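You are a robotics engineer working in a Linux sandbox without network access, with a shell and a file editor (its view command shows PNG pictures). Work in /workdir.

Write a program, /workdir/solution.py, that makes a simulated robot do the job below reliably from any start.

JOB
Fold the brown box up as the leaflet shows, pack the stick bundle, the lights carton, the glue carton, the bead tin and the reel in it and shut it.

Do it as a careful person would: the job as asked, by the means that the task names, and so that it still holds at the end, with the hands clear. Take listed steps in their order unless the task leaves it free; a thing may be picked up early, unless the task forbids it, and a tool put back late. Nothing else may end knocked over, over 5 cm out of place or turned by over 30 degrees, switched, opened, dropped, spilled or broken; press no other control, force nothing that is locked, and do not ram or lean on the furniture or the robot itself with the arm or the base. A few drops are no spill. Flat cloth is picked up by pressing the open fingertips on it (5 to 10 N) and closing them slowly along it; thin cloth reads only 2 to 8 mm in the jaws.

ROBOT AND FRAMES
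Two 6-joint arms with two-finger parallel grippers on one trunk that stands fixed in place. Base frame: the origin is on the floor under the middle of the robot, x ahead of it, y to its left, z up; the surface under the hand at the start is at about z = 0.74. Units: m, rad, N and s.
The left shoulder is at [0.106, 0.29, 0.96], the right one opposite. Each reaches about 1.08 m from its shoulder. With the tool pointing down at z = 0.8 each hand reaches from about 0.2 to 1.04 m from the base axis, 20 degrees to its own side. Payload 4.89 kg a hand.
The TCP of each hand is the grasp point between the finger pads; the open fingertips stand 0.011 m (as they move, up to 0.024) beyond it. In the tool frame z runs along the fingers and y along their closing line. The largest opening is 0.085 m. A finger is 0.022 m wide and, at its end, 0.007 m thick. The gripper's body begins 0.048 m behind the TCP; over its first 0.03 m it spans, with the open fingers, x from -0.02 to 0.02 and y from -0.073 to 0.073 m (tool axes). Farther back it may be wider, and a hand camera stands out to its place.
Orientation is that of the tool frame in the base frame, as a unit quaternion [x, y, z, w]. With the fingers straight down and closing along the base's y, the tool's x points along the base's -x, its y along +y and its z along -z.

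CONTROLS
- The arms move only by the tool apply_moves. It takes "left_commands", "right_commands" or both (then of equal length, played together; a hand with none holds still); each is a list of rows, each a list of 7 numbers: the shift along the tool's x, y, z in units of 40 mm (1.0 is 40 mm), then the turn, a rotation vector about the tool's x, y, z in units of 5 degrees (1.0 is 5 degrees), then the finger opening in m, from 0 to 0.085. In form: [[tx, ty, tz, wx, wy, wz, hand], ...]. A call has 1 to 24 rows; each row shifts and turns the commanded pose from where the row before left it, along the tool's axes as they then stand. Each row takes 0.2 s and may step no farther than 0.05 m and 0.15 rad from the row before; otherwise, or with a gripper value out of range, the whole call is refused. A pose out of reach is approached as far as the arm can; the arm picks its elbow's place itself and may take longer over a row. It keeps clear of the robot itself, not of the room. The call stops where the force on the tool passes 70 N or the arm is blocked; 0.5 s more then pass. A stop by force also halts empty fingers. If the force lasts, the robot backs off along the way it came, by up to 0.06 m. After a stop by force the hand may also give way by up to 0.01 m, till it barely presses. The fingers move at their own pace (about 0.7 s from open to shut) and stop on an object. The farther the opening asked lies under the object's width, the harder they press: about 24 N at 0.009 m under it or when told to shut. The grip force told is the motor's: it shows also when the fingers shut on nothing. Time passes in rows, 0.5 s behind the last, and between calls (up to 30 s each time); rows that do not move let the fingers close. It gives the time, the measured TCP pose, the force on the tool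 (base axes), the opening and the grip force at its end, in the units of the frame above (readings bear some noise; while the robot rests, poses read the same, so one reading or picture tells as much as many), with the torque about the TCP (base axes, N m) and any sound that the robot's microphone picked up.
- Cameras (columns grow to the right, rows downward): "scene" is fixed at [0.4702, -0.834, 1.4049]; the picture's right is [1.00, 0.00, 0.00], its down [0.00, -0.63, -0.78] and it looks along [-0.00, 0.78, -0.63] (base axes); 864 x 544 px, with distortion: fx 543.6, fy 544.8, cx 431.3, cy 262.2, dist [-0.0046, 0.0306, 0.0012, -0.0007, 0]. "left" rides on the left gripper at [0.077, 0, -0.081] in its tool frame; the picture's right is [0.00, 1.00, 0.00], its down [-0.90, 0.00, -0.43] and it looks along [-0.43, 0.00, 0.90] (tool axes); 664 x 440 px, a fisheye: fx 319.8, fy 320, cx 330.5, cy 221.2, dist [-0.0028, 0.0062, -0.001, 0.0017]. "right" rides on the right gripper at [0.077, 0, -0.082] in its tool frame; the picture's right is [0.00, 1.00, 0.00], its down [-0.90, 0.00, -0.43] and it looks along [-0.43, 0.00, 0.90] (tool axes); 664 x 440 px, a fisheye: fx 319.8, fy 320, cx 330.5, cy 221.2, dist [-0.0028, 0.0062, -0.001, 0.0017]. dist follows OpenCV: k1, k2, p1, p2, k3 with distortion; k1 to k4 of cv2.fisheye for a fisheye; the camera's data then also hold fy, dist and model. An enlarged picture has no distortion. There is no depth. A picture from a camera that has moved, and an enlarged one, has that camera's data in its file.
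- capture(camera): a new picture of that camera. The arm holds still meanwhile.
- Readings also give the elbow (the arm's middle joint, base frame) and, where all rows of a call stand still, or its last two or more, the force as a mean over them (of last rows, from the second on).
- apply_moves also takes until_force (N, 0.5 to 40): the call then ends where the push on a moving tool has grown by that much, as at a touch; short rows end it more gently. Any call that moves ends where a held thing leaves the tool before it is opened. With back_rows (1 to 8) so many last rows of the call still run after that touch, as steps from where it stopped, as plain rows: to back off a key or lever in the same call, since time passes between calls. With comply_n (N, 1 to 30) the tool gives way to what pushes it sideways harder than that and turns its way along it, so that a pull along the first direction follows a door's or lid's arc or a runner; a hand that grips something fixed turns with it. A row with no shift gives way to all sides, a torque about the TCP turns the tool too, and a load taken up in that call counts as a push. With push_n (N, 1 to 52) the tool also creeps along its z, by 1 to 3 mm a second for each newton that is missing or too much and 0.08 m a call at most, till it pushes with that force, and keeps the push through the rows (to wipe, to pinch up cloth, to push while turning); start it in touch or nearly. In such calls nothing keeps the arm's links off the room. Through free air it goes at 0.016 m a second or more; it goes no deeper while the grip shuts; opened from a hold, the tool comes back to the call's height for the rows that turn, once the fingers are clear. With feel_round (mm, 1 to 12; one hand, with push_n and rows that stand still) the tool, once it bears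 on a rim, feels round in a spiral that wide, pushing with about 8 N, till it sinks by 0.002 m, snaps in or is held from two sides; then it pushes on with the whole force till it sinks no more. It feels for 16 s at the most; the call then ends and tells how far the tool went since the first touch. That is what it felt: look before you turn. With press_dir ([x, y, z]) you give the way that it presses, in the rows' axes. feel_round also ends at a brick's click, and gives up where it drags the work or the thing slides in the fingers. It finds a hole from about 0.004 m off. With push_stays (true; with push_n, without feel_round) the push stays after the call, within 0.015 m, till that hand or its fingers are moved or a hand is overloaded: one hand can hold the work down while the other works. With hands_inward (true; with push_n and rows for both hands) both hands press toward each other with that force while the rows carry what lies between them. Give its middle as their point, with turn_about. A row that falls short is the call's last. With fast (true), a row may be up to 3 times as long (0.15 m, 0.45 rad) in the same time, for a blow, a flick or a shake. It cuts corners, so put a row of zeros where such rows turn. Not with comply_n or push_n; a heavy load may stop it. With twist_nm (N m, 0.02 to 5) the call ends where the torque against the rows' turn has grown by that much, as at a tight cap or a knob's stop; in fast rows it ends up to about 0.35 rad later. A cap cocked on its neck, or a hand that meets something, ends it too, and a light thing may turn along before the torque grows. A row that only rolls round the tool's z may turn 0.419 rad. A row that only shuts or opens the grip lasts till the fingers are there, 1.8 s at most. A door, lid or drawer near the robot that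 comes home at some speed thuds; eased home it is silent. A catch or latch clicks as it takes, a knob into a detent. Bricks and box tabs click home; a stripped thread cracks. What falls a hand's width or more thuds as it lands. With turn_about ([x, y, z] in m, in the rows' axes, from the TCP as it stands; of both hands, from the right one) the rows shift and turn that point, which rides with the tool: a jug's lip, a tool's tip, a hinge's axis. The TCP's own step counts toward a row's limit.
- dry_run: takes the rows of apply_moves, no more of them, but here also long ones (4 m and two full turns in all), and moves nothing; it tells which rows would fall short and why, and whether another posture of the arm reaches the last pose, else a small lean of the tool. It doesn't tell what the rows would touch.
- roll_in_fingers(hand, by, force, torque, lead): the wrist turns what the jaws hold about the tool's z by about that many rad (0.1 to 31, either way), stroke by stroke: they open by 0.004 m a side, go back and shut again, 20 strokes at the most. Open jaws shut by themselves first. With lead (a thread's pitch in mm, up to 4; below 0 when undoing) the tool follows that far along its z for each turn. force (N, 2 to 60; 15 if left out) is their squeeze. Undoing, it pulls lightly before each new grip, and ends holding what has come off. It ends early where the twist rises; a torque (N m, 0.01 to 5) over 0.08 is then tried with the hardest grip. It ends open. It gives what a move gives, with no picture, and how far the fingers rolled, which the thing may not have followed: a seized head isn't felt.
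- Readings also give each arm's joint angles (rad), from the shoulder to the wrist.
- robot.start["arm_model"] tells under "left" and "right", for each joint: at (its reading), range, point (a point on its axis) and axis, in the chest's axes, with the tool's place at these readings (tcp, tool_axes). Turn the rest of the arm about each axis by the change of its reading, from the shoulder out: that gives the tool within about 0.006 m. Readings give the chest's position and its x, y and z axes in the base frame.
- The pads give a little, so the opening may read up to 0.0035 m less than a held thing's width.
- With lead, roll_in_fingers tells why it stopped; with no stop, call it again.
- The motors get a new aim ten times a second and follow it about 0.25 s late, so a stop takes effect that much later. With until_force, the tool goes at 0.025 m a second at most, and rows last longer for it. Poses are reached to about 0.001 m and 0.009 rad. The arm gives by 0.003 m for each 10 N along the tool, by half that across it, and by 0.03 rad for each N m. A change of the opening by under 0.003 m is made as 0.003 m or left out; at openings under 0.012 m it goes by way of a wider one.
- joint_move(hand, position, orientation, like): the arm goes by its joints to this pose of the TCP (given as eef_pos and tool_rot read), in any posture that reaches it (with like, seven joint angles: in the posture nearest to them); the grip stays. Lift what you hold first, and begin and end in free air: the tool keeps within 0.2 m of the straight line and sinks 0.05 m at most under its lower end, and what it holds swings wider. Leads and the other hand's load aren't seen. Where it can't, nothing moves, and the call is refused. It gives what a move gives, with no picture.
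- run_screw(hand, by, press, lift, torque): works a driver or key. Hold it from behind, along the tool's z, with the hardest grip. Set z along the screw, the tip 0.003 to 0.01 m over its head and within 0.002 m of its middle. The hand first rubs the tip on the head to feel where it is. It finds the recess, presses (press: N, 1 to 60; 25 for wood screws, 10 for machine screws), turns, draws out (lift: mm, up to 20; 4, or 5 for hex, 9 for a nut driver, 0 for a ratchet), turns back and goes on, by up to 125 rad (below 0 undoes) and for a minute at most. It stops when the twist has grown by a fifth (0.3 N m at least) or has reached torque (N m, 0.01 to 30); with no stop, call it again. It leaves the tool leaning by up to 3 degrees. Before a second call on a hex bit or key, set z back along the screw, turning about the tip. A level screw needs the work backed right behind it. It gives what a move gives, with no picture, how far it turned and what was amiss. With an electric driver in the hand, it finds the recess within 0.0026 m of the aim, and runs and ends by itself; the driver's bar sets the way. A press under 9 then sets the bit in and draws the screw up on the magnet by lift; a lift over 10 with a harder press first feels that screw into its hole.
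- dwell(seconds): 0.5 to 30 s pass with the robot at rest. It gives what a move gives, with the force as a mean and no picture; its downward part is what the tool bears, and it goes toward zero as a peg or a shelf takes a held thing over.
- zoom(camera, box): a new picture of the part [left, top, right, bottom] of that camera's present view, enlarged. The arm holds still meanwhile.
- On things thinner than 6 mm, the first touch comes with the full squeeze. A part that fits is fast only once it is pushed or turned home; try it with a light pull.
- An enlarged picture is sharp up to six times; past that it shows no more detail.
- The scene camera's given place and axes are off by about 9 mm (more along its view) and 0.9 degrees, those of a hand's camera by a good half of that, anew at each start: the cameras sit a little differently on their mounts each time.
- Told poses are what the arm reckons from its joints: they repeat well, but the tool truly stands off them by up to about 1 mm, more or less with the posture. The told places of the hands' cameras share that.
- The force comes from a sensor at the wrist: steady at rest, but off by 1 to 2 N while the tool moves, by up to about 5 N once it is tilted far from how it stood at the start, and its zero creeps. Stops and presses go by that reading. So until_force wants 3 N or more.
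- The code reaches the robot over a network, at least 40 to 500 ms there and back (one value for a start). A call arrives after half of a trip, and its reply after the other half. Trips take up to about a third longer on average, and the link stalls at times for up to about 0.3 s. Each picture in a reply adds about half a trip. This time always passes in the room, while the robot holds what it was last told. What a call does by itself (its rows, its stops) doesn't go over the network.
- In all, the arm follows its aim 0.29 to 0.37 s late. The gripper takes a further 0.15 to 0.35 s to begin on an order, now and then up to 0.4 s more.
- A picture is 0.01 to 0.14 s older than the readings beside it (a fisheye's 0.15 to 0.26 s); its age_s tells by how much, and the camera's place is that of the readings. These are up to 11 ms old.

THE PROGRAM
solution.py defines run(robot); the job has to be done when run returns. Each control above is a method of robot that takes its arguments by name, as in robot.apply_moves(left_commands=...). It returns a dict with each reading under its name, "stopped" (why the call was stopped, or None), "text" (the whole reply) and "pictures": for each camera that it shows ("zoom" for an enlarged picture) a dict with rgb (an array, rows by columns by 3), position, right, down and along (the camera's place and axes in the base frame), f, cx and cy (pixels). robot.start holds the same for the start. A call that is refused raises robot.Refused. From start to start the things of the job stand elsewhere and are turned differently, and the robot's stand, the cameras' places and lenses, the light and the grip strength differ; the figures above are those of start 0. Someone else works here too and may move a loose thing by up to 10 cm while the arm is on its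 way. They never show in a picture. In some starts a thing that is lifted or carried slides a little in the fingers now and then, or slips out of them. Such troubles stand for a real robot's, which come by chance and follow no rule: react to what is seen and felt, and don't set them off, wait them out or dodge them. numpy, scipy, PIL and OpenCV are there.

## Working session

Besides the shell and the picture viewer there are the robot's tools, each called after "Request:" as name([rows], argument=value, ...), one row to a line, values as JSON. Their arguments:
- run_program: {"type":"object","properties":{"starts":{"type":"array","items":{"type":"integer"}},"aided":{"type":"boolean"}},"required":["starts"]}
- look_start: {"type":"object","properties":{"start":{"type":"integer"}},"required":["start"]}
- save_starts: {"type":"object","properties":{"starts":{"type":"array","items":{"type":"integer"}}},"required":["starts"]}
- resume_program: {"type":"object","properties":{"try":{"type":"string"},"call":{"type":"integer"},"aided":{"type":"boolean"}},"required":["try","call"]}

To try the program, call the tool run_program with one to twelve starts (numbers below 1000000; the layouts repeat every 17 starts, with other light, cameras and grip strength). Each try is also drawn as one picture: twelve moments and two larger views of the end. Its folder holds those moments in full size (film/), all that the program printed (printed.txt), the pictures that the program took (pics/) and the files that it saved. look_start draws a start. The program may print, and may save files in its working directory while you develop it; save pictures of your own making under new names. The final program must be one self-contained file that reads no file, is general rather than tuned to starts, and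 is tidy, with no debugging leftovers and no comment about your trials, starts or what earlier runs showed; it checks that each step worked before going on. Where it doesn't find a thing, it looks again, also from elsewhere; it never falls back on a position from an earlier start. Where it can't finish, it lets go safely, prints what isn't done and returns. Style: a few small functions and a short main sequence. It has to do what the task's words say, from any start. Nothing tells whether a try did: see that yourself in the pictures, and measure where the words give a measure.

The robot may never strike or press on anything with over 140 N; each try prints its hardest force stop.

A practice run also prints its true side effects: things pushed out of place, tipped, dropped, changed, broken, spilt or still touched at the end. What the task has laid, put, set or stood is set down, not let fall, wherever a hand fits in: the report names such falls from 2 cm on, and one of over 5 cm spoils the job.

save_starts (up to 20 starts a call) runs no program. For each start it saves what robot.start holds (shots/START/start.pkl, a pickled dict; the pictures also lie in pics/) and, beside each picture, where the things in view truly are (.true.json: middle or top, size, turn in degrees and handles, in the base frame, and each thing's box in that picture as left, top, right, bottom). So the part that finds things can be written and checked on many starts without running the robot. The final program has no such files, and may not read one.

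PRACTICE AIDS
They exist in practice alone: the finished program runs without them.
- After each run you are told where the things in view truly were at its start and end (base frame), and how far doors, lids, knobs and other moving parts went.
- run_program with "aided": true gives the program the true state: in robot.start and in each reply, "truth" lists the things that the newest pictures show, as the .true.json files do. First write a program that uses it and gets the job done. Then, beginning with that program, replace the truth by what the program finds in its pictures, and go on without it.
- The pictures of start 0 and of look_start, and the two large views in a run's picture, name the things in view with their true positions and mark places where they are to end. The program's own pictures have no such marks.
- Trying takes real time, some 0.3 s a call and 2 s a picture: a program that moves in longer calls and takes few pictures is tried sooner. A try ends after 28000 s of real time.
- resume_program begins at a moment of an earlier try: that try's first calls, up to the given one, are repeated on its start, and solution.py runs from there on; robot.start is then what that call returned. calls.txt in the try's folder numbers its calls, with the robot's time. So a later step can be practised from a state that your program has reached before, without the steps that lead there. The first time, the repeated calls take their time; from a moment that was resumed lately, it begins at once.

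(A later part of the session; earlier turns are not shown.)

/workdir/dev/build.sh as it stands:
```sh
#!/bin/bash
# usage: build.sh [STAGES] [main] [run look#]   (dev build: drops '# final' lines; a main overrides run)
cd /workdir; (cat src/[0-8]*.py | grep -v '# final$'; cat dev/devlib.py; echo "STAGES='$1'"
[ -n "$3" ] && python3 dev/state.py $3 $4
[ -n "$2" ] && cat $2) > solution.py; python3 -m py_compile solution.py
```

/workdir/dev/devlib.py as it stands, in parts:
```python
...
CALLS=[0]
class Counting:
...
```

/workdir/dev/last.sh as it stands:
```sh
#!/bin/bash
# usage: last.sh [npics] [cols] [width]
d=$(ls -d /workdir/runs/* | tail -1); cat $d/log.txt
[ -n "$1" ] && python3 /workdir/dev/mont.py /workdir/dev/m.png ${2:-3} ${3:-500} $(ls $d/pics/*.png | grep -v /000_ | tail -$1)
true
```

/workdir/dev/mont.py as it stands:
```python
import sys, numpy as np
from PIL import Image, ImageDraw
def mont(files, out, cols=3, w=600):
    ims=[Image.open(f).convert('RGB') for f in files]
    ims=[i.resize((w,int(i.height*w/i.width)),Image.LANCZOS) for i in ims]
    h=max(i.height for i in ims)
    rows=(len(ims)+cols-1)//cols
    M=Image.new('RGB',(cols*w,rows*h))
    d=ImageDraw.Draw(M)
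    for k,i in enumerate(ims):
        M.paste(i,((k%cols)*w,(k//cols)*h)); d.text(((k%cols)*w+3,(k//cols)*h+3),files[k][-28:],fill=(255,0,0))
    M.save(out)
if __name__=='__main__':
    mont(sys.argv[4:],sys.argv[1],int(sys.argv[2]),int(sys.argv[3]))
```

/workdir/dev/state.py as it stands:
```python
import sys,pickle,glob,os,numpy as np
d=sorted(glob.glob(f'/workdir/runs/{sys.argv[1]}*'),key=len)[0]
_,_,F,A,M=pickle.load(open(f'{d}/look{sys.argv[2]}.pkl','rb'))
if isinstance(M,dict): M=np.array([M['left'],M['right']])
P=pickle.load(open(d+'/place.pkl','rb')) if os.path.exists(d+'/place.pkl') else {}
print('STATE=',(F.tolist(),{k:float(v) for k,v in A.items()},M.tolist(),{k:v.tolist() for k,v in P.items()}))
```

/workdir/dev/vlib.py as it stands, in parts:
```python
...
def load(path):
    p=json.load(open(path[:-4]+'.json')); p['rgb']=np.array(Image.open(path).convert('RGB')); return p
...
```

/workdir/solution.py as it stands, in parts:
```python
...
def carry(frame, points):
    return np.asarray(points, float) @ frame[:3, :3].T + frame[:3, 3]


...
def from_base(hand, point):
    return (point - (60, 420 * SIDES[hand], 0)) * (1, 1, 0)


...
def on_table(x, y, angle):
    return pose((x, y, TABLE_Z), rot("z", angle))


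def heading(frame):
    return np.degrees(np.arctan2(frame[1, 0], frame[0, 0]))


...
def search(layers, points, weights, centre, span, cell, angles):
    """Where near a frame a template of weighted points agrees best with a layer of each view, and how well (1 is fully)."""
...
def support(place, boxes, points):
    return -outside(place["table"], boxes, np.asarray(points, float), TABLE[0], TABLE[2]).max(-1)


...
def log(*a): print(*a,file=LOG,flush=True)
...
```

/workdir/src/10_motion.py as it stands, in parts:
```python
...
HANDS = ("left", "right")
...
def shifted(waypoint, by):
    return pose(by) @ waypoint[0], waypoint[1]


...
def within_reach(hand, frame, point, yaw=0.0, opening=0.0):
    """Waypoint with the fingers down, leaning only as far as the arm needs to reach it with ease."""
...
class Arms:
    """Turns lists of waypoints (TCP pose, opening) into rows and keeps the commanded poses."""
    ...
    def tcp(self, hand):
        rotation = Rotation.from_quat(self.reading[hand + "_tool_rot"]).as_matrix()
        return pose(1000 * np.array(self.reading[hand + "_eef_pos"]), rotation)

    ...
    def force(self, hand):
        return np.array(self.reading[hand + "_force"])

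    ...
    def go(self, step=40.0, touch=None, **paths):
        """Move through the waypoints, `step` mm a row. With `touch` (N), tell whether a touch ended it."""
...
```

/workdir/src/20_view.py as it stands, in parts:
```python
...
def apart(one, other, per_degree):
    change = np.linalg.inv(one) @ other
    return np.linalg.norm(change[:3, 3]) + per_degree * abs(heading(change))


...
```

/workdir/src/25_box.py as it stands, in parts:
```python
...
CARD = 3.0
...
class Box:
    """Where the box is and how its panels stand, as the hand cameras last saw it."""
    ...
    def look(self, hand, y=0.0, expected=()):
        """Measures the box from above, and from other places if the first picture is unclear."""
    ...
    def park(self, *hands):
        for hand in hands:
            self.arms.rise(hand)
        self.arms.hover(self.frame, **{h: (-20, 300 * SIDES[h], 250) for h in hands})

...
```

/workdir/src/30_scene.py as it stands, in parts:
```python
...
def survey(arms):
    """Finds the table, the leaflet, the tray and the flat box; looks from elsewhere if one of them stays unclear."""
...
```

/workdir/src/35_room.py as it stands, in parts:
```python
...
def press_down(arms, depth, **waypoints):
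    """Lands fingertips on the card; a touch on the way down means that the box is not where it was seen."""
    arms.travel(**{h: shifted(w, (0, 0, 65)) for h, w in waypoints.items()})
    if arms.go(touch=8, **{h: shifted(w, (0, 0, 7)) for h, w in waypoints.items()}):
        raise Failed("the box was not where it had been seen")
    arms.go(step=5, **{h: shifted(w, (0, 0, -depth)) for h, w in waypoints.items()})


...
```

View /workdir/runs/056_start119/film.png

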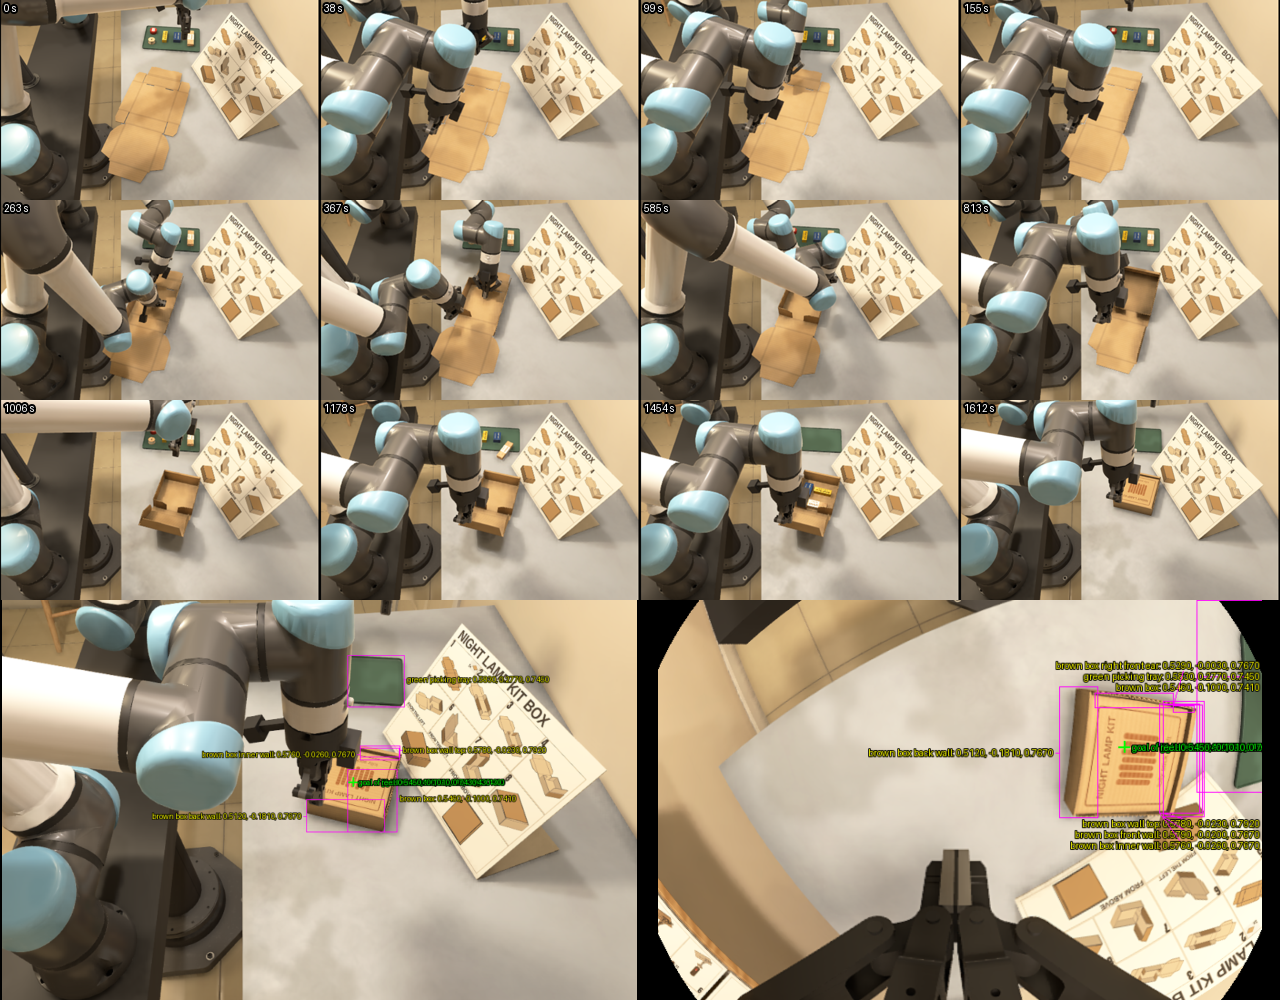

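```bash
cd /workdir && cat > dev/final.sh <<'EOF'
#!/bin/bash
# final build: strips the '# dev' lines
cd /workdir; cat src/[0-8]*.py | grep -v '# dev$' > solution.py; python3 -m py_compile solution.py && python3 -m pyflakes solution.py 2>/dev/null
wc -l solution.py; awk 'length>120' solution.py | wc -l
EOF
chmod +x dev/final.sh; dev/final.sh; grep -n "log(\|show(\|trace(\|note_" solution.py | grep -v np.log
```

```text
1226 solution.py
16
```

Request:
run_program(starts=[200,201,202,203])

```text
start 200: the program ran to its end; ended at 1591 s after 586 calls; force stops 0; side effects: none; picture: runs/057_start200/film.png
truly, at the start (base frame, m): brown box middle [0.442, -0.114, 0.741], turned 154.0 degrees; stick bundle middle [0.438, 0.361, 0.754], turned -2.0 degrees; brown box inside top [0.441, -0.115, 0.743], turned 154.0 degrees; lights carton middle [0.435, 0.289, 0.754], turned -2.0 degrees; glue carton middle [0.433, 0.223, 0.753], turned -2.0 degrees; bead tin middle [0.389, 0.157, 0.753], turned -2.0 degrees; reel middle [0.473, 0.155, 0.754], turned -2.0 degrees; brown box leaflet middle [0.73, -0.014, 0.873], turned -84.0 degrees; brown box left front ear middle [0.588, -0.061, 0.741], turned to -0.0 degrees (shut 90.0, open 0.0); brown box left side middle [0.538, -0.161, 0.741], turned to -0.0 degrees (shut 90.0, open 0.0); brown box front wall middle [0.492, -0.013, 0.741], turned to -0.0 degrees (shut 90.0, open 0.0); brown box wall top middle [0.505, 0.013, 0.741], turned to -0.0 degrees (shut 90.0, open 0.0); green picking tray middle [0.434, 0.261, 0.745], turned -2.0 degrees; brown box inner wall middle [0.517, 0.038, 0.741], turned to -0.0 degrees (shut 90.0, open 0.0); brown box left back ear middle [0.488, -0.262, 0.741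], turned to 0.0 degrees (shut 90.0, open 0.0); brown box right front ear middle [0.396, 0.034, 0.741], turned to -0.0 degrees (shut 90.0, open 0.0)
truly, at the end (base frame, m): brown box middle [0.525, -0.101, 0.741], turned 168.0 degrees; stick bundle middle [0.511, -0.16, 0.753], turned -12.0 degrees; brown box inside top [0.524, -0.103, 0.743], turned 168.0 degrees; lights carton middle [0.479, -0.08, 0.753], turned -101.0 degrees; glue carton middle [0.546, -0.087, 0.752], turned -12.0 degrees; bead tin middle [0.543, -0.121, 0.752], turned -73.0 degrees; reel middle [0.555, -0.051, 0.753], turned -73.0 degrees; green picking tray middle [0.434, 0.261, 0.745], turned -2.0 degrees; brown box back wall middle [0.507, -0.187, 0.767], turned to 87.6 degrees (shut 90.0, open 0.0); brown box wall top middle [0.541, -0.019, 0.792], turned to 92.5 degrees (shut 90.0, open 0.0); brown box right back ear middle [0.456, -0.172, 0.767], turned to 89.4 degrees (shut 90.0, open 0.0); brown box left back ear middle [0.56, -0.193, 0.767], turned to 89.4 degrees (shut 90.0, open 0.0); brown box leaflet middle [0.73, -0.014, 0.873], turned -84.0 degrees; brown box front wall middle [0.542, -0.016, 0.767], turned to 89.5 degrees (shut 90.0, open 0.0); brown box right front ear middle [0.49, -0.009, 0.767], turned to 89.6 degrees (shut 90.0, open 0.0); brown box inner wall middle [0.541, -0.023, 0.767], turned to 86.7 degrees (shut 90.0, open 0.0)
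truly, parts that move: brown box left front ear turns from 90 (shut) to 0 (open) degrees: -0 at the start, -11 to 147.1 on the way, 89.6 at the end; brown box left side turns from 90 (shut) to 0 (open) degrees: -0 at the start, -0 to 139.9 on the way, 89.5 at the end; brown box front wall turns from 90 (shut) to 0 (open) degrees: -0 at the start, -0 to 92.9 on the way, 89.5 at the end; brown box wall top turns from 90 (shut) to 0 (open) degrees: -0 at the start, -0 to 95.3 on the way, 92.5 at the end; brown box inner wall turns from 90 (shut) to 0 (open) degrees: -0 at the start, -0 to 121.4 on the way, 86.7 at the end; brown box left back ear turns from 90 (shut) to 0 (open) degrees: 0 at the start, -11 to 145.4 on the way, 89.4 at the end; brown box right front ear turns from 90 (shut) to 0 (open) degrees: -0 at the start, -11.1 to 146.2 on the way, 89.6 at the end; brown box lid flap turns from 90 (shut) to 0 (open) degrees: 0 at the start, 0 to 99.1 on the way, 85.9 at the end

start 201: the program ran to its end; ended at 1288 s after 510 calls; force stops 0; side effects: none; picture: runs/057_start201/film.png
truly, at the start (base frame, m): brown box middle [0.475, -0.282, 0.741], turned -179.0 degrees; stick bundle middle [0.429, 0.234, 0.754], turned 40.0 degrees; brown box inside top [0.475, -0.284, 0.743], turned -179.0 degrees; lights carton middle [0.476, 0.179, 0.754], turned 40.0 degrees; glue carton middle [0.518, 0.129, 0.753], turned 40.0 degrees; bead tin middle [0.529, 0.05, 0.753], turned 40.0 degrees; reel middle [0.593, 0.104, 0.754], turned 40.0 degrees; green picking tray middle [0.494, 0.158, 0.745], turned 40.0 degrees; brown box left side middle [0.582, -0.279, 0.741], turned to -0.0 degrees (shut 90.0, open 0.0); brown box left back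 ear middle [0.584, -0.391, 0.741], turned to 0.0 degrees (shut 90.0, open 0.0); brown box left front ear middle [0.579, -0.167, 0.741], turned to -0.0 degrees (shut 90.0, open 0.0); brown box back wall middle [0.477, -0.394, 0.741], turned to -0.0 degrees (shut 90.0, open 0.0); brown box front wall middle [0.472, -0.17, 0.741], turned to -0.0 degrees (shut 90.0, open 0.0); brown box leaflet middle [0.854, -0.204, 0.873], turned -100.0 degrees; brown box wall top middle [0.471, -0.141, 0.741], turned to -0.0 degrees (shut 90.0, open 0.0); brown box left lid wing middle [0.577, -0.502, 0.741], turned to 0.0 degrees (shut 90.0, open 0.0)
truly, at the end (base frame, m): brown box middle [0.538, -0.251, 0.741], turned 178.0 degrees; stick bundle middle [0.534, -0.31, 0.753], turned -2.0 degrees; brown box inside top [0.538, -0.253, 0.743], turned 178.0 degrees; lights carton middle [0.491, -0.237, 0.753], turned 88.0 degrees; glue carton middle [0.557, -0.233, 0.752], turned -2.0 degrees; bead tin middle [0.559, -0.268, 0.752], turned -21.0 degrees; reel middle [0.56, -0.197, 0.753], turned -52.0 degrees; green picking tray middle [0.494, 0.158, 0.745], turned 40.0 degrees; brown box back wall middle [0.535, -0.339, 0.767], turned to 87.6 degrees (shut 90.0, open 0.0); brown box wall top middle [0.54, -0.168, 0.792], turned to 91.9 degrees (shut 90.0, open 0.0); brown box right back ear middle [0.482, -0.333, 0.767], turned to 89.4 degrees (shut 90.0, open 0.0); brown box left back ear middle [0.588, -0.336, 0.767], turned to 89.4 degrees (shut 90.0, open 0.0); brown box front wall middle [0.54, -0.165, 0.767], turned to 89.4 degrees (shut 90.0, open 0.0); brown box right front ear middle [0.488, -0.166, 0.767], turned to 89.6 degrees (shut 90.0, open 0.0); brown box inner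 wall middle [0.54, -0.172, 0.767], turned to 87.3 degrees (shut 90.0, open 0.0); brown box lid flap middle [0.54, -0.176, 0.767], turned to 85.8 degrees (shut 90.0, open 0.0)
truly, parts that move: brown box left side turns from 90 (shut) to 0 (open) degrees: -0 at the start, -0 to 140.4 on the way, 89.5 at the end; brown box left back ear turns from 90 (shut) to 0 (open) degrees: 0 at the start, -12.2 to 146.6 on the way, 89.4 at the end; brown box left front ear turns from 90 (shut) to 0 (open) degrees: -0 at the start, -12.2 to 146.1 on the way, 89.6 at the end; brown box back wall turns from 90 (shut) to 0 (open) degrees: -0 at the start, -0 to 90.5 on the way, 87.6 at the end; brown box front wall turns from 90 (shut) to 0 (open) degrees: -0 at the start, -0 to 92.4 on the way, 89.4 at the end; brown box wall top turns from 90 (shut) to 0 (open) degrees: -0 at the start, -0 to 94.6 on the way, 91.9 at the end; brown box left lid wing turns from 90 (shut) to 0 (open) degrees: 0 at the start, 0 to 156.2 on the way, 93.1 at the end; brown box lid flap turns from 90 (shut) to 0 (open) degrees: 0 at the start, 0 to 96.9 on the way, 85.8 at the end

start 202: the program ran to its end; ended at 1289 s after 510 calls; force stops 0; side effects: none; picture: runs/057_start202/film.png
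truly, at the start (base frame, m): brown box middle [0.568, -0.274, 0.741], turned -173.0 degrees; stick bundle middle [0.64, 0.289, 0.754], turned 1.0 degrees; brown box inside top [0.568, -0.276, 0.743], turned -173.0 degrees; lights carton middle [0.641, 0.217, 0.754], turned 1.0 degrees; glue carton middle [0.641, 0.151, 0.753], turned 1.0 degrees; bead tin middle [0.6, 0.084, 0.753], turned 1.0 degrees; reel middle [0.684, 0.084, 0.754], turned 1.0 degrees; green picking tray middle [0.641, 0.189, 0.745], turned 1.0 degrees; brown box left side middle [0.674, -0.26, 0.741], turned to -0.0 degrees (shut 90.0, open 0.0); brown box back wall middle [0.582, -0.385, 0.741], turned to -0.0 degrees (shut 90.0, open 0.0); brown box left back ear middle [0.688, -0.371, 0.741], turned to 0.0 degrees (shut 90.0, open 0.0); brown box leaflet middle [0.855, -0.248, 0.873], turned -84.0 degrees; brown box right side middle [0.461, -0.288, 0.741], turned to -0.0 degrees (shut 90.0, open 0.0); brown box front wall middle [0.553, -0.163, 0.741], turned to -0.0 degrees (shut 90.0, open 0.0); brown box left front ear middle [0.659, -0.149, 0.741], turned to -0.0 degrees (shut 90.0, open 0.0); brown box right back ear middle [0.475, -0.398, 0.741], turned to 0.0 degrees (shut 90.0, open 0.0)
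truly, at the end (base frame, m): brown box middle [0.558, -0.237, 0.741], turned -172.0 degrees; stick bundle middle [0.565, -0.295, 0.753], turned 9.0 degrees; brown box inside top [0.559, -0.238, 0.743], turned -172.0 degrees; lights carton middle [0.506, -0.232, 0.753], turned -82.0 degrees; glue carton middle [0.575, -0.216, 0.752], turned 8.0 degrees; bead tin middle [0.582, -0.25, 0.752], turned -50.0 degrees; reel middle [0.569, -0.181, 0.753], turned -81.0 degrees; brown box back wall middle [0.571, -0.323, 0.767], turned to 87.6 degrees (shut 90.0, open 0.0); brown box wall top middle [0.546, -0.154, 0.792], turned to 91.7 degrees (shut 90.0, open 0.0); brown box right back ear middle [0.518, -0.327, 0.767], turned to 89.4 degrees (shut 90.0, open 0.0); brown box left back ear middle [0.623, -0.312, 0.767], turned to 89.4 degrees (shut 90.0, open 0.0); brown box front wall middle [0.546, -0.151, 0.767], turned to 89.4 degrees (shut 90.0, open 0.0); brown box right front ear middle [0.494, -0.162, 0.767], turned to 89.6 degrees (shut 90.0, open 0.0); brown box inner wall middle [0.547, -0.158, 0.767], turned to 87.5 degrees (shut 90.0, open 0.0); brown box lid flap middle [0.547, -0.162, 0.766], turned to 85.5 degrees (shut 90.0, open 0.0); green picking tray middle [0.641, 0.189, 0.745], turned 1.0 degrees
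truly, parts that move: brown box left side turns from 90 (shut) to 0 (open) degrees: -0 at the start, -0 to 139.9 on the way, 89.6 at the end; brown box back wall turns from 90 (shut) to 0 (open) degrees: -0 at the start, -0.1 to 90.5 on the way, 87.6 at the end; brown box left back ear turns from 90 (shut) to 0 (open) degrees: 0 at the start, -10.9 to 145.3 on the way, 89.4 at the end; brown box right side turns from 90 (shut) to 0 (open) degrees: -0 at the start, -0 to 140.2 on the way, 89.6 at the end; brown box front wall turns from 90 (shut) to 0 (open) degrees: -0 at the start, -0 to 93 on the way, 89.4 at the end; brown box left front ear turns from 90 (shut) to 0 (open) degrees: -0 at the start, -10.9 to 145 on the way, 89.6 at the end; brown box right back ear turns from 90 (shut) to 0 (open) degrees: 0 at the start, -11.6 to 147.9 on the way, 89.4 at the end; brown box lid flap turns from 90 (shut) to 0 (open) degrees: 0 at the start, 0 to 96.8 on the way, 85.5 at the end

start 203: the program ran to its end; ended at 1584 s after 580 calls; force stops 1, the hardest at 70 N; side effects: none; picture: runs/057_start203/film.png
truly, at the start (base frame, m): brown box middle [0.402, -0.059, 0.741], turned 160.0 degrees; stick bundle middle [0.598, 0.368, 0.754], turned -7.0 degrees; brown box inside top [0.401, -0.06, 0.743], turned 160.0 degrees; lights carton middle [0.59, 0.296, 0.754], turned -7.0 degrees; glue carton middle [0.582, 0.231, 0.753], turned -7.0 degrees; bead tin middle [0.533, 0.169, 0.753], turned -7.0 degrees; reel middle [0.616, 0.159, 0.754], turned -7.0 degrees; brown box leaflet middle [0.707, -0.134, 0.873], turned -81.0 degrees; brown box left front ear middle [0.541, 0.01, 0.741], turned to -0.0 degrees (shut 90.0, open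 0.0); brown box left side middle [0.502, -0.096, 0.741], turned to -0.0 degrees (shut 90.0, open 0.0); brown box front wall middle [0.441, 0.047, 0.741], turned to -0.0 degrees (shut 90.0, open 0.0); green picking tray middle [0.587, 0.268, 0.745], turned -7.0 degrees; brown box left back ear middle [0.463, -0.201, 0.741], turned to 0.0 degrees (shut 90.0, open 0.0); brown box wall top middle [0.451, 0.074, 0.741], turned to -0.0 degrees (shut 90.0, open 0.0); brown box inner wall middle [0.461, 0.1, 0.741], turned to -0.0 degrees (shut 90.0, open 0.0); brown box back wall middle [0.363, -0.164, 0.741], turned to -0.0 degrees (shut 90.0, open 0.0)
truly, at the end (base frame, m): brown box middle [0.477, -0.01, 0.741], turned 170.0 degrees; stick bundle middle [0.465, -0.068, 0.753], turned -10.0 degrees; brown box inside top [0.476, -0.012, 0.743], turned 170.0 degrees; lights carton middle [0.431, 0.01, 0.753], turned -100.0 degrees; glue carton middle [0.499, 0.004, 0.752], turned -10.0 degrees; bead tin middle [0.495, -0.03, 0.752], turned -77.0 degrees; reel middle [0.505, 0.04, 0.753], turned -76.0 degrees; green picking tray middle [0.587, 0.268, 0.745], turned -7.0 degrees; brown box wall top middle [0.491, 0.072, 0.792], turned to 91.9 degrees (shut 90.0, open 0.0); brown box back wall middle [0.462, -0.097, 0.767], turned to 87.7 degrees (shut 90.0, open 0.0); brown box right back ear middle [0.41, -0.083, 0.767], turned to 89.5 degrees (shut 90.0, open 0.0); brown box left back ear middle [0.515, -0.102, 0.767], turned to 89.5 degrees (shut 90.0, open 0.0); brown box front wall middle [0.491, 0.075, 0.767], turned to 89.5 degrees (shut 90.0, open 0.0); brown box right front ear middle [0.439, 0.081, 0.767], turned to 89.6 degrees (shut 90.0, open 0.0); brown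 box inner wall middle [0.49, 0.068, 0.767], turned to 87.3 degrees (shut 90.0, open 0.0); brown box lid flap middle [0.489, 0.064, 0.765], turned to 85.3 degrees (shut 90.0, open 0.0)
truly, parts that move: brown box left front ear turns from 90 (shut) to 0 (open) degrees: -0 at the start, -13.7 to 146.7 on the way, 89.6 at the end; brown box left side turns from 90 (shut) to 0 (open) degrees: -0 at the start, -0 to 141.2 on the way, 89.6 at the end; brown box front wall turns from 90 (shut) to 0 (open) degrees: -0 at the start, -0 to 92.8 on the way, 89.5 at the end; brown box left back ear turns from 90 (shut) to 0 (open) degrees: 0 at the start, -13.6 to 145.9 on the way, 89.5 at the end; brown box wall top turns from 90 (shut) to 0 (open) degrees: -0 at the start, -0 to 95 on the way, 91.9 at the end; brown box inner wall turns from 90 (shut) to 0 (open) degrees: -0 at the start, -0 to 121.5 on the way, 87.3 at the end; brown box back wall turns from 90 (shut) to 0 (open) degrees: -0 at the start, -1.8 to 90.5 on the way, 87.7 at the end; brown box lid flap turns from 90 (shut) to 0 (open) degrees: 0 at the start, 0 to 97.5 on the way, 85.3 at the end
```

```bash
cd /workdir && head -c 1500 runs/057_start203/calls.txt; echo; grep -n -i "force\|70" runs/057_start203/calls.txt | grep -v "as much" | head; cat runs/057_start203/printed.txt; grep -n -B6 -A8 "70 N" runs/056_start115/log.txt | cut -c1-260
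```

```text
1 4.1 s apply_moves
2 5.5 s dwell
3 5.8 s capture
4 7.4 s dwell
5 7.9 s capture
6 11.6 s apply_moves
7 13.0 s dwell
8 13.5 s capture
9 15.2 s dwell
10 15.6 s capture
11 18.4 s apply_moves
12 20.0 s apply_moves
13 23.8 s apply_moves
14 27.7 s apply_moves
15 29.0 s dwell
16 29.4 s capture
17 31.4 s apply_moves
18 35.2 s apply_moves
19 38.3 s apply_moves
20 39.7 s dwell
21 40.0 s capture
22 44.5 s apply_moves
23 45.9 s dwell
24 46.2 s capture
25 52.3 s apply_moves
26 55.1 s apply_moves
27 56.5 s dwell
28 56.9 s capture
29 62.6 s apply_moves
30 64.0 s dwell
31 64.4 s capture
32 66.0 s apply_moves
33 70.2 s apply_moves
34 72.8 s apply_moves
35 74.2 s dwell
36 74.6 s capture
37 80.6 s apply_moves
38 82.1 s apply_moves
39 83.5 s dwell
40 83.8 s capture
41 90.0 s apply_moves
42 92.6 s apply_moves
43 94.0 s dwell
44 94.4 s capture
45 98.2 s apply_moves
46 99.5 s dwell
47 100.0 s capture
48 101.6 s apply_moves
49 105.5 s apply_moves
50 108.0 s apply_moves
51 110.6 s apply_moves
52 115.4 s apply_moves
53 118.7 s apply_moves
54 120.5 s apply_moves
55 125.0 s apply_moves
56 126.5 s dwell
57 126.9 s capture
58 131.2 s apply_moves
59 132.9 s apply_moves
60 134.5 s apply_moves
61 135.8 s apply_moves
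62 137.8 s apply_moves
63 139.6 s apply_moves
64 144.4 s apply_moves
65 157.3 s dwell
66 160.3 s apply_moves
67 164.2 s apply_moves
68 165.6 s dwell
69 165.9 s capture
70 168.0 s apply_moves
71 171.4 s apply_moves
72 174.1 s apply_moves
73 178.8 s apply_moves
74 180.3 s apply_moves
75 183.8 s app
33:33 70.2 s apply_moves
70:70 168.0 s apply_moves
170:170 474.6 s capture
244:244 701.2 s apply_moves
245:245 704.6 s apply_moves
246:246 706.5 s apply_moves
268:268 770.2 s apply_moves
270:270 773.3 s apply_moves
370:370 1053.0 s apply_moves
470:470 1325.1 s apply_moves
27-  held | r tip=[ -0.1 -25.1   6.1] F=[-3.5 -4.2 30.8] w=0.0 
28-  look#18l n=182 448,-114,-26.1 err 1.0,1.5,-0.1 
29-  ear | l tip=[-47.7  52.5  10. ] F=[-0.4  0.3 -0.2] w=0.0 
30-  look#19l n=193 448,-114,-26.1 err 1.0,1.2,-0.2 e-+:85/86
31-== folding ('ear', -1, -1) 283.9 call 119
32-room ('ear', -1, -1) -6 -> [ 488. -123.] -1 44
33:STOP stopped in row 4 (right hand): the force on the tool passed its limit at 70 N (the readings are from after the stop); the commanded pose is now the me
34:FAILED a move was stopped: stopped in row 4 (right hand): the force on the tool passed its limit at 70 N (the readings are from after the stop); the commanded pose is now the measured one
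35-== folding ('ear', -1, -1) 308.2 call 128
36-  look#20r n=238 467,-120,-21.7 err 1.3,0.9,-0.4 
37-  held | l tip=[ 0.1 24.5  7. ] F=[-9.   1.3 28.8] w=0.0 
38-  look#21r n=201 468,-120,-21.6 err 1.5,1.0,-0.2 
39-  ear | r tip=[-47.5 -52.4   9.7] F=[-0.7 -1.7 -0.6] w=0.0 
40-  look#22r n=207 469,-120,-21.7 err 1.5,1.2,-0.4 e--:85/87
41-== folding ('ear', 1, -1) 388.5 call 158
42-  held | l tip=[ 0.6 25.2  6.7] F=[-9.2  0.6 27.4] w=0.0 
```

```bash
cd /workdir && dev/build.sh && cat > dev/t21.py <<'EOF'
import sys,re,pickle,glob,os
os.chdir('/tmp'); sys.path.insert(0,'/workdir')
from solution import *
for d in sorted(glob.glob('/workdir/runs/05[26]*')):
    P=pickle.load(open(d+'/place.pkl','rb')); F=None; L=open(d+'/log.txt').read().split('\n')
    for i,l in enumerate(L):
        m=re.search(r'look#(\d+). n=\d+ (\S+),(\S+),(\S+)',l)
        if m: F=on_table(*map(float,m.groups()[1:]))
        if l.startswith('room') and 'wing' not in l and 'flap' not in l and 'finish' not in l:
            g=re.search(r'\[\s*(\S+)\s+(\S+)\s*\] (\S+)',l); G=on_table(*map(float,g.groups()))
            s=[round(float(support(P,X,[(0,-235,0)])[0])) for X in (F,G)]
            r=[round(float(np.linalg.norm(from_base('right',carry(X,(0,-235,0)))))) for X in (F,G)]
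            print(os.path.basename(d),l[:60],'from',F[:2,3],round(heading(F)),'support',s,'radius',r,'<<<< STOP' if '70 N' in L[i+1] else '')
EOF
python3 dev/t21.py
```

```text
Traceback (most recent call last):
  File "/workdir/dev/t21.py", line 11, in <module>
    s=[round(float(support(P,X,[(0,-235,0)])[0])) for X in (F,G)]
                   ~~~~~~~~~~~~~~~~~~~~~~~~~^^^
IndexError: invalid index to scalar variable.
```

```bash
cd /workdir && sed -i 's/support(P,X,\[(0,-235,0)\])\[0\]/support(P,X,[(0,-235,0)])/' dev/t21.py && python3 dev/t21.py; sed -n '/^def support/,+2p' src/35_room.py
```

```text
052_start1 room ('ear', -1, -1) -77 -> [472. -93.] -15 34 from [ 410. -211.] -15 support [158, 219] radius [291, 365] <<<< STOP
052_start1 room ('ear', -1, -1) -23 -> [473. -82.] -15 31 from [ 443. -156.] -15 support [190, 219] radius [324, 369] 
052_start1 room back 49 -> [478. -94.] -15 49 from [478. -94.] -15 support [226, 225] radius [372, 371] 
052_start104 room ('ear', -1, -1) -15 -> [ 535. -178.] -16 44 from [ 469. -190.] -16 support [158, 223] radius [345, 411] <<<< STOP
052_start104 room back 81 -> [ 550. -194.] -16 44 from [ 499. -189.] -16 support [187, 238] radius [374, 425] 
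052_start11 room ('side', 1) -37 -> [ 765. -179.] 29 19 from [ 834. -198.] 30 support [96, 58] radius [890, 820] 
052_start11 room ('side', -1) -20 -> [ 787. -145.] 28 20 from [ 780. -194.] 28 support [56, 94] radius [832, 840] 
052_start11 room ('ear', 1, -1) -40 -> [ 735. -198.] 29 22 from [ 792. -156.] 29 support [92, 24] radius [846, 789] 
052_start11 room back -54 -> [693. -81.] 28 14 from [ 754. -195.] 28 support [35, 72] radius [805, 755] 
052_start3 room ('side', -1) -28 -> [ 427. -103.] 30 14 from [384. -47.] 30 support [249, 293] radius [473, 498] 
052_start3 room back 6 -> [ 444. -158.] 31 27 from [426. -88.] 30 support [294, 314] radius [502, 509] 
052_start6 room ('side', -1) -97 -> [ 488. -295.] -5 23 from [ 328. -291.] -5 support [109, 270] radius [268, 422] <<<< STOP
052_start6 room ('side', -1) -60 -> [ 491. -295.] -5 24 from [ 380. -296.] -5 support [162, 273] radius [319, 425] <<<< STOP
052_start6 room ('side', -1) 5 -> [ 487. -286.] -8 15 from [ 455. -302.] -8 support [224, 256] radius [379, 406] 
052_start6 room ('ear', -1, -1) -8 -> [ 489. -306.] 2 20 from [ 481. -295.] -8 support [250, 300] radius [403, 454] 
052_start6 room ('ear', 1, 1) -19 -> [ 448. -312.] -5 22 from [ 489. -306.] -5 support [272, 230] radius [427, 389] 
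052_start6 room back 53 -> [ 462. -316.] -5 53 from [ 462. -316.] -5 support [244, 244] radius [403, 403] 
052_start7 room ('side', 1) -11 -> [ 392. -187.] -3 15 from [ 421. -199.] -2 support [220, 189] radius [351, 320] 
052_start7 room ('side', 1) 5 -> [ 392. -188.] -3 15 from [ 402. -188.] -3 support [198, 189] radius [329, 320] 
052_start7 room ('ear', -1, -1) -63 -> [ 423. -121.] 12 16 from [ 399. -190.] -3 support [196, 281] radius [327, 418] 
052_start7 room ('ear', 1, 1) 5 -> [ 416. -117.] 10 15 from [ 428. -125.] 10 support [277, 266] radius [413, 403] 
052_start7 room back 28 -> [ 426. -120.] 10 28 from [ 426. -120.] 10 support [275, 276] radius [412, 413] 
052_start8 room ('side', 1) 2 -> [ 460. -106.] -5 18 from [421. -92.] -6 support [195, 236] radius [351, 388] 
052_start8 room ('ear', -1, -1) 1 -> [ 475. -103.] -7 27 from [ 434. -108.] -6 support [203, 242] radius [356, 395] 
052_start8 room back 81 -> [ 504. -102.] -6 40 from [ 464. -107.] -6 support [234, 276] radius [386, 428] 
052_start9 room ('ear', 1, 1) -9 -> [ 569. -212.] -21 16 from [ 543. -277.] -21 support [114, 141] radius [404, 425] 
052_start9 room back 75 -> [ 572. -220.] -21 75 from [ 572. -220.] -21 support [145, 144] radius [429, 428] 
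056_start107 room ('side', -1) -50 -> [ 474. -289.] 8 15 from [ 418. -327.] 8 support [202, 260] radius [414, 458] 
056_start107 room back 50 -> [ 478. -299.] 8 50 from [ 478. -299.] 8 support [266, 263] radius [466, 464] 
056_start113 room ('side', 1) -35 -> [ 765. -174.] 29 19 from [ 837. -203.] 29 support [94, 65] radius [889, 820] 
056_start113 room ('side', -1) -12 -> [ 793. -152.] 28 20 from [ 776. -184.] 28 support [62, 96] radius [827, 845] 
056_start113 room ('ear', 1, -1) -39 -> [ 736. -214.] 29 26 from [ 796. -157.] 29 support [99, 16] radius [852, 790] 
056_start113 room back -55 -> [702. -89.] 28 16 from [ 756. -208.] 29 support [33, 76] radius [808, 762] 
056_start114 room ('side', -1) -58 -> [ 487. -269.] 20 17 from [ 392. -272.] 20 support [285, 378] radius [420, 512] 
056_start114 room ('ear', 1, -1) -21 -> [ 451. -265.] 21 15 from [ 486. -273.] 21 support [382, 346] radius [516, 480] 
056_start114 room back 24 -> [ 458. -269.] 21 24 from [ 458. -269.] 21 support [352, 353] radius [486, 487] 
056_start115 room ('ear', -1, -1) -6 -> [ 488. -123.] -1 44 from [ 448. -114.] -26 support [146, 286] radius [300, 428] <<<< STOP
056_start115 room ('ear', 1, 1) 3 -> [ 488. -128.] -2 18 from [ 469. -121.] -22 support [184, 282] radius [332, 424] 
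056_start115 room back 52 -> [ 490. -129.] -13 52 from [ 490. -129.] -13 support [238, 239] radius [381, 382] 
056_start116 room back 71 -> [ 486. -288.] 2 71 from [ 486. -288.] 2 support [194, 194] radius [446, 446] 
056_start117 room back 56 -> [ 549. -232.] 8 76 from [ 576. -279.] 8 support [269, 242] radius [556, 524] 
056_start118 room ('ear', -1, -1) -3 -> [413. -64.] 15 30 from [404. -61.] -20 support [81, 232] radius [297, 433] 
056_start118 room ('ear', -1, -1) -18 -> [445. -92.] 11 21 from [411. -63.] -14 support [112, 248] radius [321, 441] 
056_start118 room back 46 -> [451. -93.] 3 46 from [451. -93.] 3 support [221, 221] radius [414, 414] 
056_start119 room ('ear', -1, -1) -11 -> [ 492. -141.] -23 19 from [ 446. -122.] -23 support [57, 102] radius [306, 346] 
056_start119 room back 11 -> [546. -89.] -22 15 from [ 482. -139.] -22 support [94, 160] radius [338, 414] 
def support(place, boxes, points):
    return -outside(place["table"], boxes, np.asarray(points, float), TABLE[0], TABLE[2]).max(-1)
```

```bash
cd /workdir && cat > dev/x7.py <<'EOF'
def dslide(box, goal, mode):
    arms=box.arms
    spots = {"left": (0, 15, CARD), "right": (0, -235, CARD)}
    press_down(arms, 3.2, **{h: within_reach(h, box.frame, spot) for h, spot in spots.items()})
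    start, turn = box.frame, heading(goal) - heading(box.frame)
    def rep(tag): log('  ',tag,*[f"| {h[0]} r={np.linalg.norm(from_base(h,arms.tcp(h)[:3,3])):.0f} d={np.round(arms.tcp(h)[:3,3]-arms.aim[h][0][:3,3],1)} F={np.round(arms.force(h),1)}" for h in spots])
    rep('down')
    try:
        for part in np.linspace(0, 1.06, 2 + int(apart(start, goal, 4) / 15))[1:]:
            frame = on_table(*(start[:2, 3] + part * (goal - start)[:2, 3]), heading(start) + part * turn)
            arms.go(step=8, **{h: shifted(within_reach(h, frame, spot), (0, 0, -3.2)) for h, spot in spots.items()})
            rep(f'{part:.2f}')
        box.frame = goal
    except Failed as e: rep('stop'); log(arms.reading['text'][:900])
    arms.go(step=10, **{h: shifted(arms.aim[h], (0, 0, 20)) for h in spots})
    box.park(*spots)
    box.look("right")
def run(robot):
    robot=Counting(robot); arms=Arms(robot)
    box=Box(arms,survey(arms)); box.park(*HANDS); box.look('right'); box.park('right'); home=box.frame
    log('call',CALLS[0])
    dslide(box,on_table(488,-295,-5),0)
EOF
dev/build.sh "" dev/x7.py
```

```text
(no output)
```

Request:
run_program(starts=[6], aided=true)

```text
start 6: the program ran to its end; ended at 64 s after 39 calls; force stops 0; side effects: none; picture: runs/058_start6/film.png
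truly, at the start (base frame, m): brown box middle [0.327, -0.29, 0.741], turned 175.0 degrees; stick bundle middle [0.464, -0.006, 0.754], turned -160.0 degrees; brown box inside top [0.327, -0.291, 0.743], turned 175.0 degrees; lights carton middle [0.439, 0.062, 0.754], turned -160.0 degrees; glue carton middle [0.417, 0.124, 0.753], turned -160.0 degrees; bead tin middle [0.433, 0.201, 0.753], turned -160.0 degrees; reel middle [0.354, 0.172, 0.754], turned -160.0 degrees; brown box leaflet middle [0.707, -0.156, 0.873], turned -94.0 degrees; green picking tray middle [0.43, 0.088, 0.745], turned -160.0 degrees; brown box left front ear middle [0.444, -0.187, 0.741], turned to -0.0 degrees (shut 90.0, open 0.0); brown box left side middle [0.434, -0.299, 0.741], turned to -0.0 degrees (shut 90.0, open 0.0); brown box left back ear middle [0.424, -0.41, 0.741], turned to 0.0 degrees (shut 90.0, open 0.0)
truly, at the end (base frame, m): brown box middle [0.449, -0.303, 0.741], turned 176.0 degrees; stick bundle middle [0.464, -0.006, 0.754], turned -160.0 degrees; brown box inside top [0.449, -0.305, 0.743], turned 176.0 degrees; lights carton middle [0.439, 0.062, 0.754], turned -160.0 degrees; glue carton middle [0.417, 0.124, 0.753], turned -160.0 degrees; bead tin middle [0.433, 0.201, 0.753], turned -160.0 degrees; reel middle [0.354, 0.172, 0.754], turned -160.0 degrees; brown box left side middle [0.556, -0.31, 0.742], turned to 0.2 degrees (shut 90.0, open 0.0); brown box front wall middle [0.456, -0.191, 0.742], turned to 0.0 degrees (shut 90.0, open 0.0); brown box back wall middle [0.442, -0.415, 0.741], turned to 0.0 degrees (shut 90.0, open 0.0); brown box left front ear middle [0.563, -0.198, 0.742], turned to 0.0 degrees (shut 90.0, open 0.0); brown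 box wall top middle [0.458, -0.162, 0.742], turned to 0.0 degrees (shut 90.0, open 0.0); brown box right side middle [0.342, -0.296, 0.742], turned to 0.2 degrees (shut 90.0, open 0.0); brown box left back ear middle [0.548, -0.422, 0.742], turned to 0.2 degrees (shut 90.0, open 0.0); brown box inner wall middle [0.46, -0.134, 0.742], turned to 0.0 degrees (shut 90.0, open 0.0); brown box right front ear middle [0.349, -0.184, 0.742], turned to 0.0 degrees (shut 90.0, open 0.0)
truly, parts that move: brown box left front ear turns from 90 (shut) to 0 (open) degrees: -0 at the start, -0 to -0 on the way, 0 at the end; brown box left side turns from 90 (shut) to 0 (open) degrees: -0 at the start, -0 to 0.2 on the way, 0.2 at the end; brown box left back ear turns from 90 (shut) to 0 (open) degrees: 0 at the start, 0 to 0.2 on the way, 0.2 at the end; brown box lid flap turns from 90 (shut) to 0 (open) degrees: 0 at the start, 0 to 0.2 on the way, 0.2 at the end; brown box lid turns from 90 (shut) to 0 (open) degrees: 0 at the start, 0 to 0 on the way, -0 at the end; brown box right lid wing turns from 90 (shut) to 0 (open) degrees: 0 at the start, 0 to 0.3 on the way, 0.3 at the end; brown box inner wall turns from 90 (shut) to 0 (open) degrees: -0 at the start, -0 to -0 on the way, 0 at the end; brown box left lid wing turns from 90 (shut) to 0 (open) degrees: 0 at the start, 0 to 0.4 on the way, 0.4 at the end
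```

```bash
cd /workdir && dev/last.sh | cut -c1-220
```

```text
{'table': (array([ 600., -274.]), np.float64(-0.5), 0.62), 'leaflet': (array([ 610., -151.]), np.float64(-4.0), 0.8), 'tray': (array([433.,  89.]), np.float64(19.0), 0.82), 'box': (array([ 327., -290.]), np.float64(-6.0)
  look#5r n=198 325,-290,-5.2 err -2.3,-0.7,0.0 
call 18
   down | l r=744 d=[-0.   0.3  2.8] F=[0.  0.9 3.9] | r r=271 d=[ 0.1 -0.   4.9] F=[-2.5  1.5 16.4]
   0.10 | l r=750 d=[-0.4  0.5  2.6] F=[-2.1 -0.4  4.5] | r r=283 d=[-0.7 -0.2  4.2] F=[-6.4  0.7 15. ]
   0.19 | l r=757 d=[-0.4 -0.1  2.6] F=[-1.9 -0.6  4.8] | r r=297 d=[-0.8 -0.   3.9] F=[-4.6 -0.2 12.1]
   0.29 | l r=764 d=[ 0.  -0.1  2.8] F=[-2.4  0.2  5. ] | r r=311 d=[-0.7 -0.1  3.3] F=[-4.4  0.1 12.3]
   0.39 | l r=769 d=[-0.3  0.6  2.7] F=[-2.6  0.7  6.2] | r r=324 d=[-0.3  0.3  2.7] F=[-4.4  0.7  9.4]
   0.48 | l r=776 d=[0.1 0.7 2.7] F=[-2.7 -0.1  6.5] | r r=339 d=[-0.4  0.8  2.5] F=[-4.7  1.2 11.2]
   0.58 | l r=783 d=[-0.2 -0.2  3. ] F=[-3.8  0.8  7.9] | r r=354 d=[-0.1  0.9  2.4] F=[-3.4  0.3 11.6]
   0.67 | l r=790 d=[0.5 0.5 3.2] F=[-3.2  0.6  7.7] | r r=369 d=[-0.7  0.6  2.7] F=[-4.2 -0.3 11.2]
   0.77 | l r=797 d=[-0.1  0.6  3.5] F=[-3.6  0.1  8.5] | r r=385 d=[-0.4  0.7  2.9] F=[-4.7  0.9 10.3]
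   0.87 | l r=804 d=[-0.2  1.1  3.5] F=[-3.8  1.   9.1] | r r=400 d=[-0.5  1.   2.5] F=[-5.3 -0.8 10.8]
   0.96 | l r=812 d=[-0.4  1.   4. ] F=[-4.   1.4  9.1] | r r=415 d=[-0.4  1.2  2.5] F=[-4.   0.4 11.1]
   1.06 | l r=819 d=[-0.7  1.3  3.9] F=[-3.9  0.9  9.9] | r r=431 d=[-0.1  1.1  2.6] F=[-4.5 -0.6 11.3]
  look#6r n=221 446,-303,-3.8 err -2.2,-0.1,-0.2 
```

```bash
cd /workdir && cat > dev/x7.py <<'EOF'
def dslide(box, goal, per, step, touch, depth=3.2):
    arms=box.arms
    spots = {"left": (0, 15, CARD), "right": (0, -235, CARD)}
    press_down(arms, depth, **{h: within_reach(h, box.frame, spot) for h, spot in spots.items()})
    start, turn = box.frame, heading(goal) - heading(box.frame); FF=[]
    def rep(tag): log('  ',tag,*[f"| {h[0]} r={np.linalg.norm(from_base(h,arms.tcp(h)[:3,3])):.0f} d={np.round(arms.tcp(h)[:3,3]-arms.aim[h][0][:3,3],1)} F={np.round(arms.force(h),1)}" for h in spots])
    try:
        for part in np.linspace(0, 1.06, 2 + int(apart(start, goal, 4) / per))[1:]:
            frame = on_table(*(start[:2, 3] + part * (goal - start)[:2, 3]), heading(start) + part * turn)
            if arms.go(step=step, touch=touch, **{h: shifted(within_reach(h, frame, spot), (0, 0, -depth)) for h, spot in spots.items()}): rep('touch'); break
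            FF.append(round(arms.force('right')[2]))
        box.frame = goal
    except Failed as e: rep('stop'); log(arms.reading['text'][:1200]); box.frame=frame
    log(per,step,touch,FF)
    arms.go(step=10, **{h: shifted(arms.aim[h], (0, 0, 20)) for h in spots})
    box.park(*spots)
    box.look("right")
def run(robot):
    robot=Counting(robot); arms=Arms(robot)
    box=Box(arms,survey(arms)); box.park(*HANDS); box.look('right'); box.park('right'); home=box.frame
    for k in range(8):
        log('call',CALLS[0])
        dslide(box,on_table(488,-295,-5),30 if k%2 else 200,8,None)
        dslide(box,on_table(320+3*k,-295,-5),200,8,None)
EOF
dev/build.sh "" dev/x7.py
```

```text
(no output)
```

Request:
run_program(starts=[6], aided=true)

```text
start 6: the program ran to its end; ended at 473 s after 210 calls; force stops 0; side effects: none; picture: runs/059_start6/film.png
truly, at the start (base frame, m): brown box middle [0.327, -0.29, 0.741], turned 175.0 degrees; stick bundle middle [0.464, -0.006, 0.754], turned -160.0 degrees; brown box inside top [0.327, -0.291, 0.743], turned 175.0 degrees; lights carton middle [0.439, 0.062, 0.754], turned -160.0 degrees; glue carton middle [0.417, 0.124, 0.753], turned -160.0 degrees; bead tin middle [0.433, 0.201, 0.753], turned -160.0 degrees; reel middle [0.354, 0.172, 0.754], turned -160.0 degrees; brown box leaflet middle [0.707, -0.156, 0.873], turned -94.0 degrees; green picking tray middle [0.43, 0.088, 0.745], turned -160.0 degrees; brown box left front ear middle [0.444, -0.187, 0.741], turned to -0.0 degrees (shut 90.0, open 0.0); brown box left side middle [0.434, -0.299, 0.741], turned to -0.0 degrees (shut 90.0, open 0.0); brown box left back ear middle [0.424, -0.41, 0.741], turned to 0.0 degrees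 (shut 90.0, open 0.0)
truly, at the end (base frame, m): brown box middle [0.374, -0.303, 0.742], turned 174.0 degrees; stick bundle middle [0.464, -0.006, 0.754], turned -160.0 degrees; brown box inside top [0.374, -0.304, 0.743], turned 174.0 degrees; lights carton middle [0.439, 0.062, 0.754], turned -160.0 degrees; glue carton middle [0.417, 0.124, 0.753], turned -160.0 degrees; bead tin middle [0.433, 0.201, 0.753], turned -160.0 degrees; reel middle [0.354, 0.172, 0.754], turned -160.0 degrees; brown box right side middle [0.268, -0.291, 0.742], turned to 0.2 degrees (shut 90.0, open 0.0); brown box front wall middle [0.387, -0.191, 0.742], turned to 0.0 degrees (shut 90.0, open 0.0); brown box back wall middle [0.362, -0.414, 0.742], turned to -0.0 degrees (shut 90.0, open 0.0); brown box right front ear middle [0.281, -0.179, 0.742], turned to 0.1 degrees (shut 90.0, open 0.0); brown box right back ear middle [0.256, -0.402, 0.742], turned to 0.2 degrees (shut 90.0, open 0.0); brown box wall top middle [0.39, -0.162, 0.742], turned to 0.0 degrees (shut 90.0, open 0.0); brown box left side middle [0.481, -0.315, 0.742], turned to 0.3 degrees (shut 90.0, open 0.0); brown box inner wall middle [0.393, -0.134, 0.742], turned to 0.0 degrees (shut 90.0, open 0.0); brown box left front ear middle [0.493, -0.203, 0.742], turned to 0.1 degrees (shut 90.0, open 0.0)
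truly, parts that move: brown box left front ear turns from 90 (shut) to 0 (open) degrees: -0 at the start, -0 to 0.1 on the way, 0.1 at the end; brown box left side turns from 90 (shut) to 0 (open) degrees: -0 at the start, -0 to 0.3 on the way, 0.3 at the end; brown box left back ear turns from 90 (shut) to 0 (open) degrees: 0 at the start, 0 to 0.3 on the way, 0.2 at the end; brown box lid flap turns from 90 (shut) to 0 (open) degrees: 0 at the start, 0 to 0.4 on the way, 0.4 at the end; brown box lid turns from 90 (shut) to 0 (open) degrees: 0 at the start, 0 to 0 on the way, 0 at the end; brown box right lid wing turns from 90 (shut) to 0 (open) degrees: 0 at the start, 0 to 0.6 on the way, 0.6 at the end; brown box inner wall turns from 90 (shut) to 0 (open) degrees: -0 at the start, -0 to -0 on the way, 0 at the end; brown box left lid wing turns from 90 (shut) to 0 (open) degrees: 0 at the start, 0 to 1.1 on the way, 1 at the end
```

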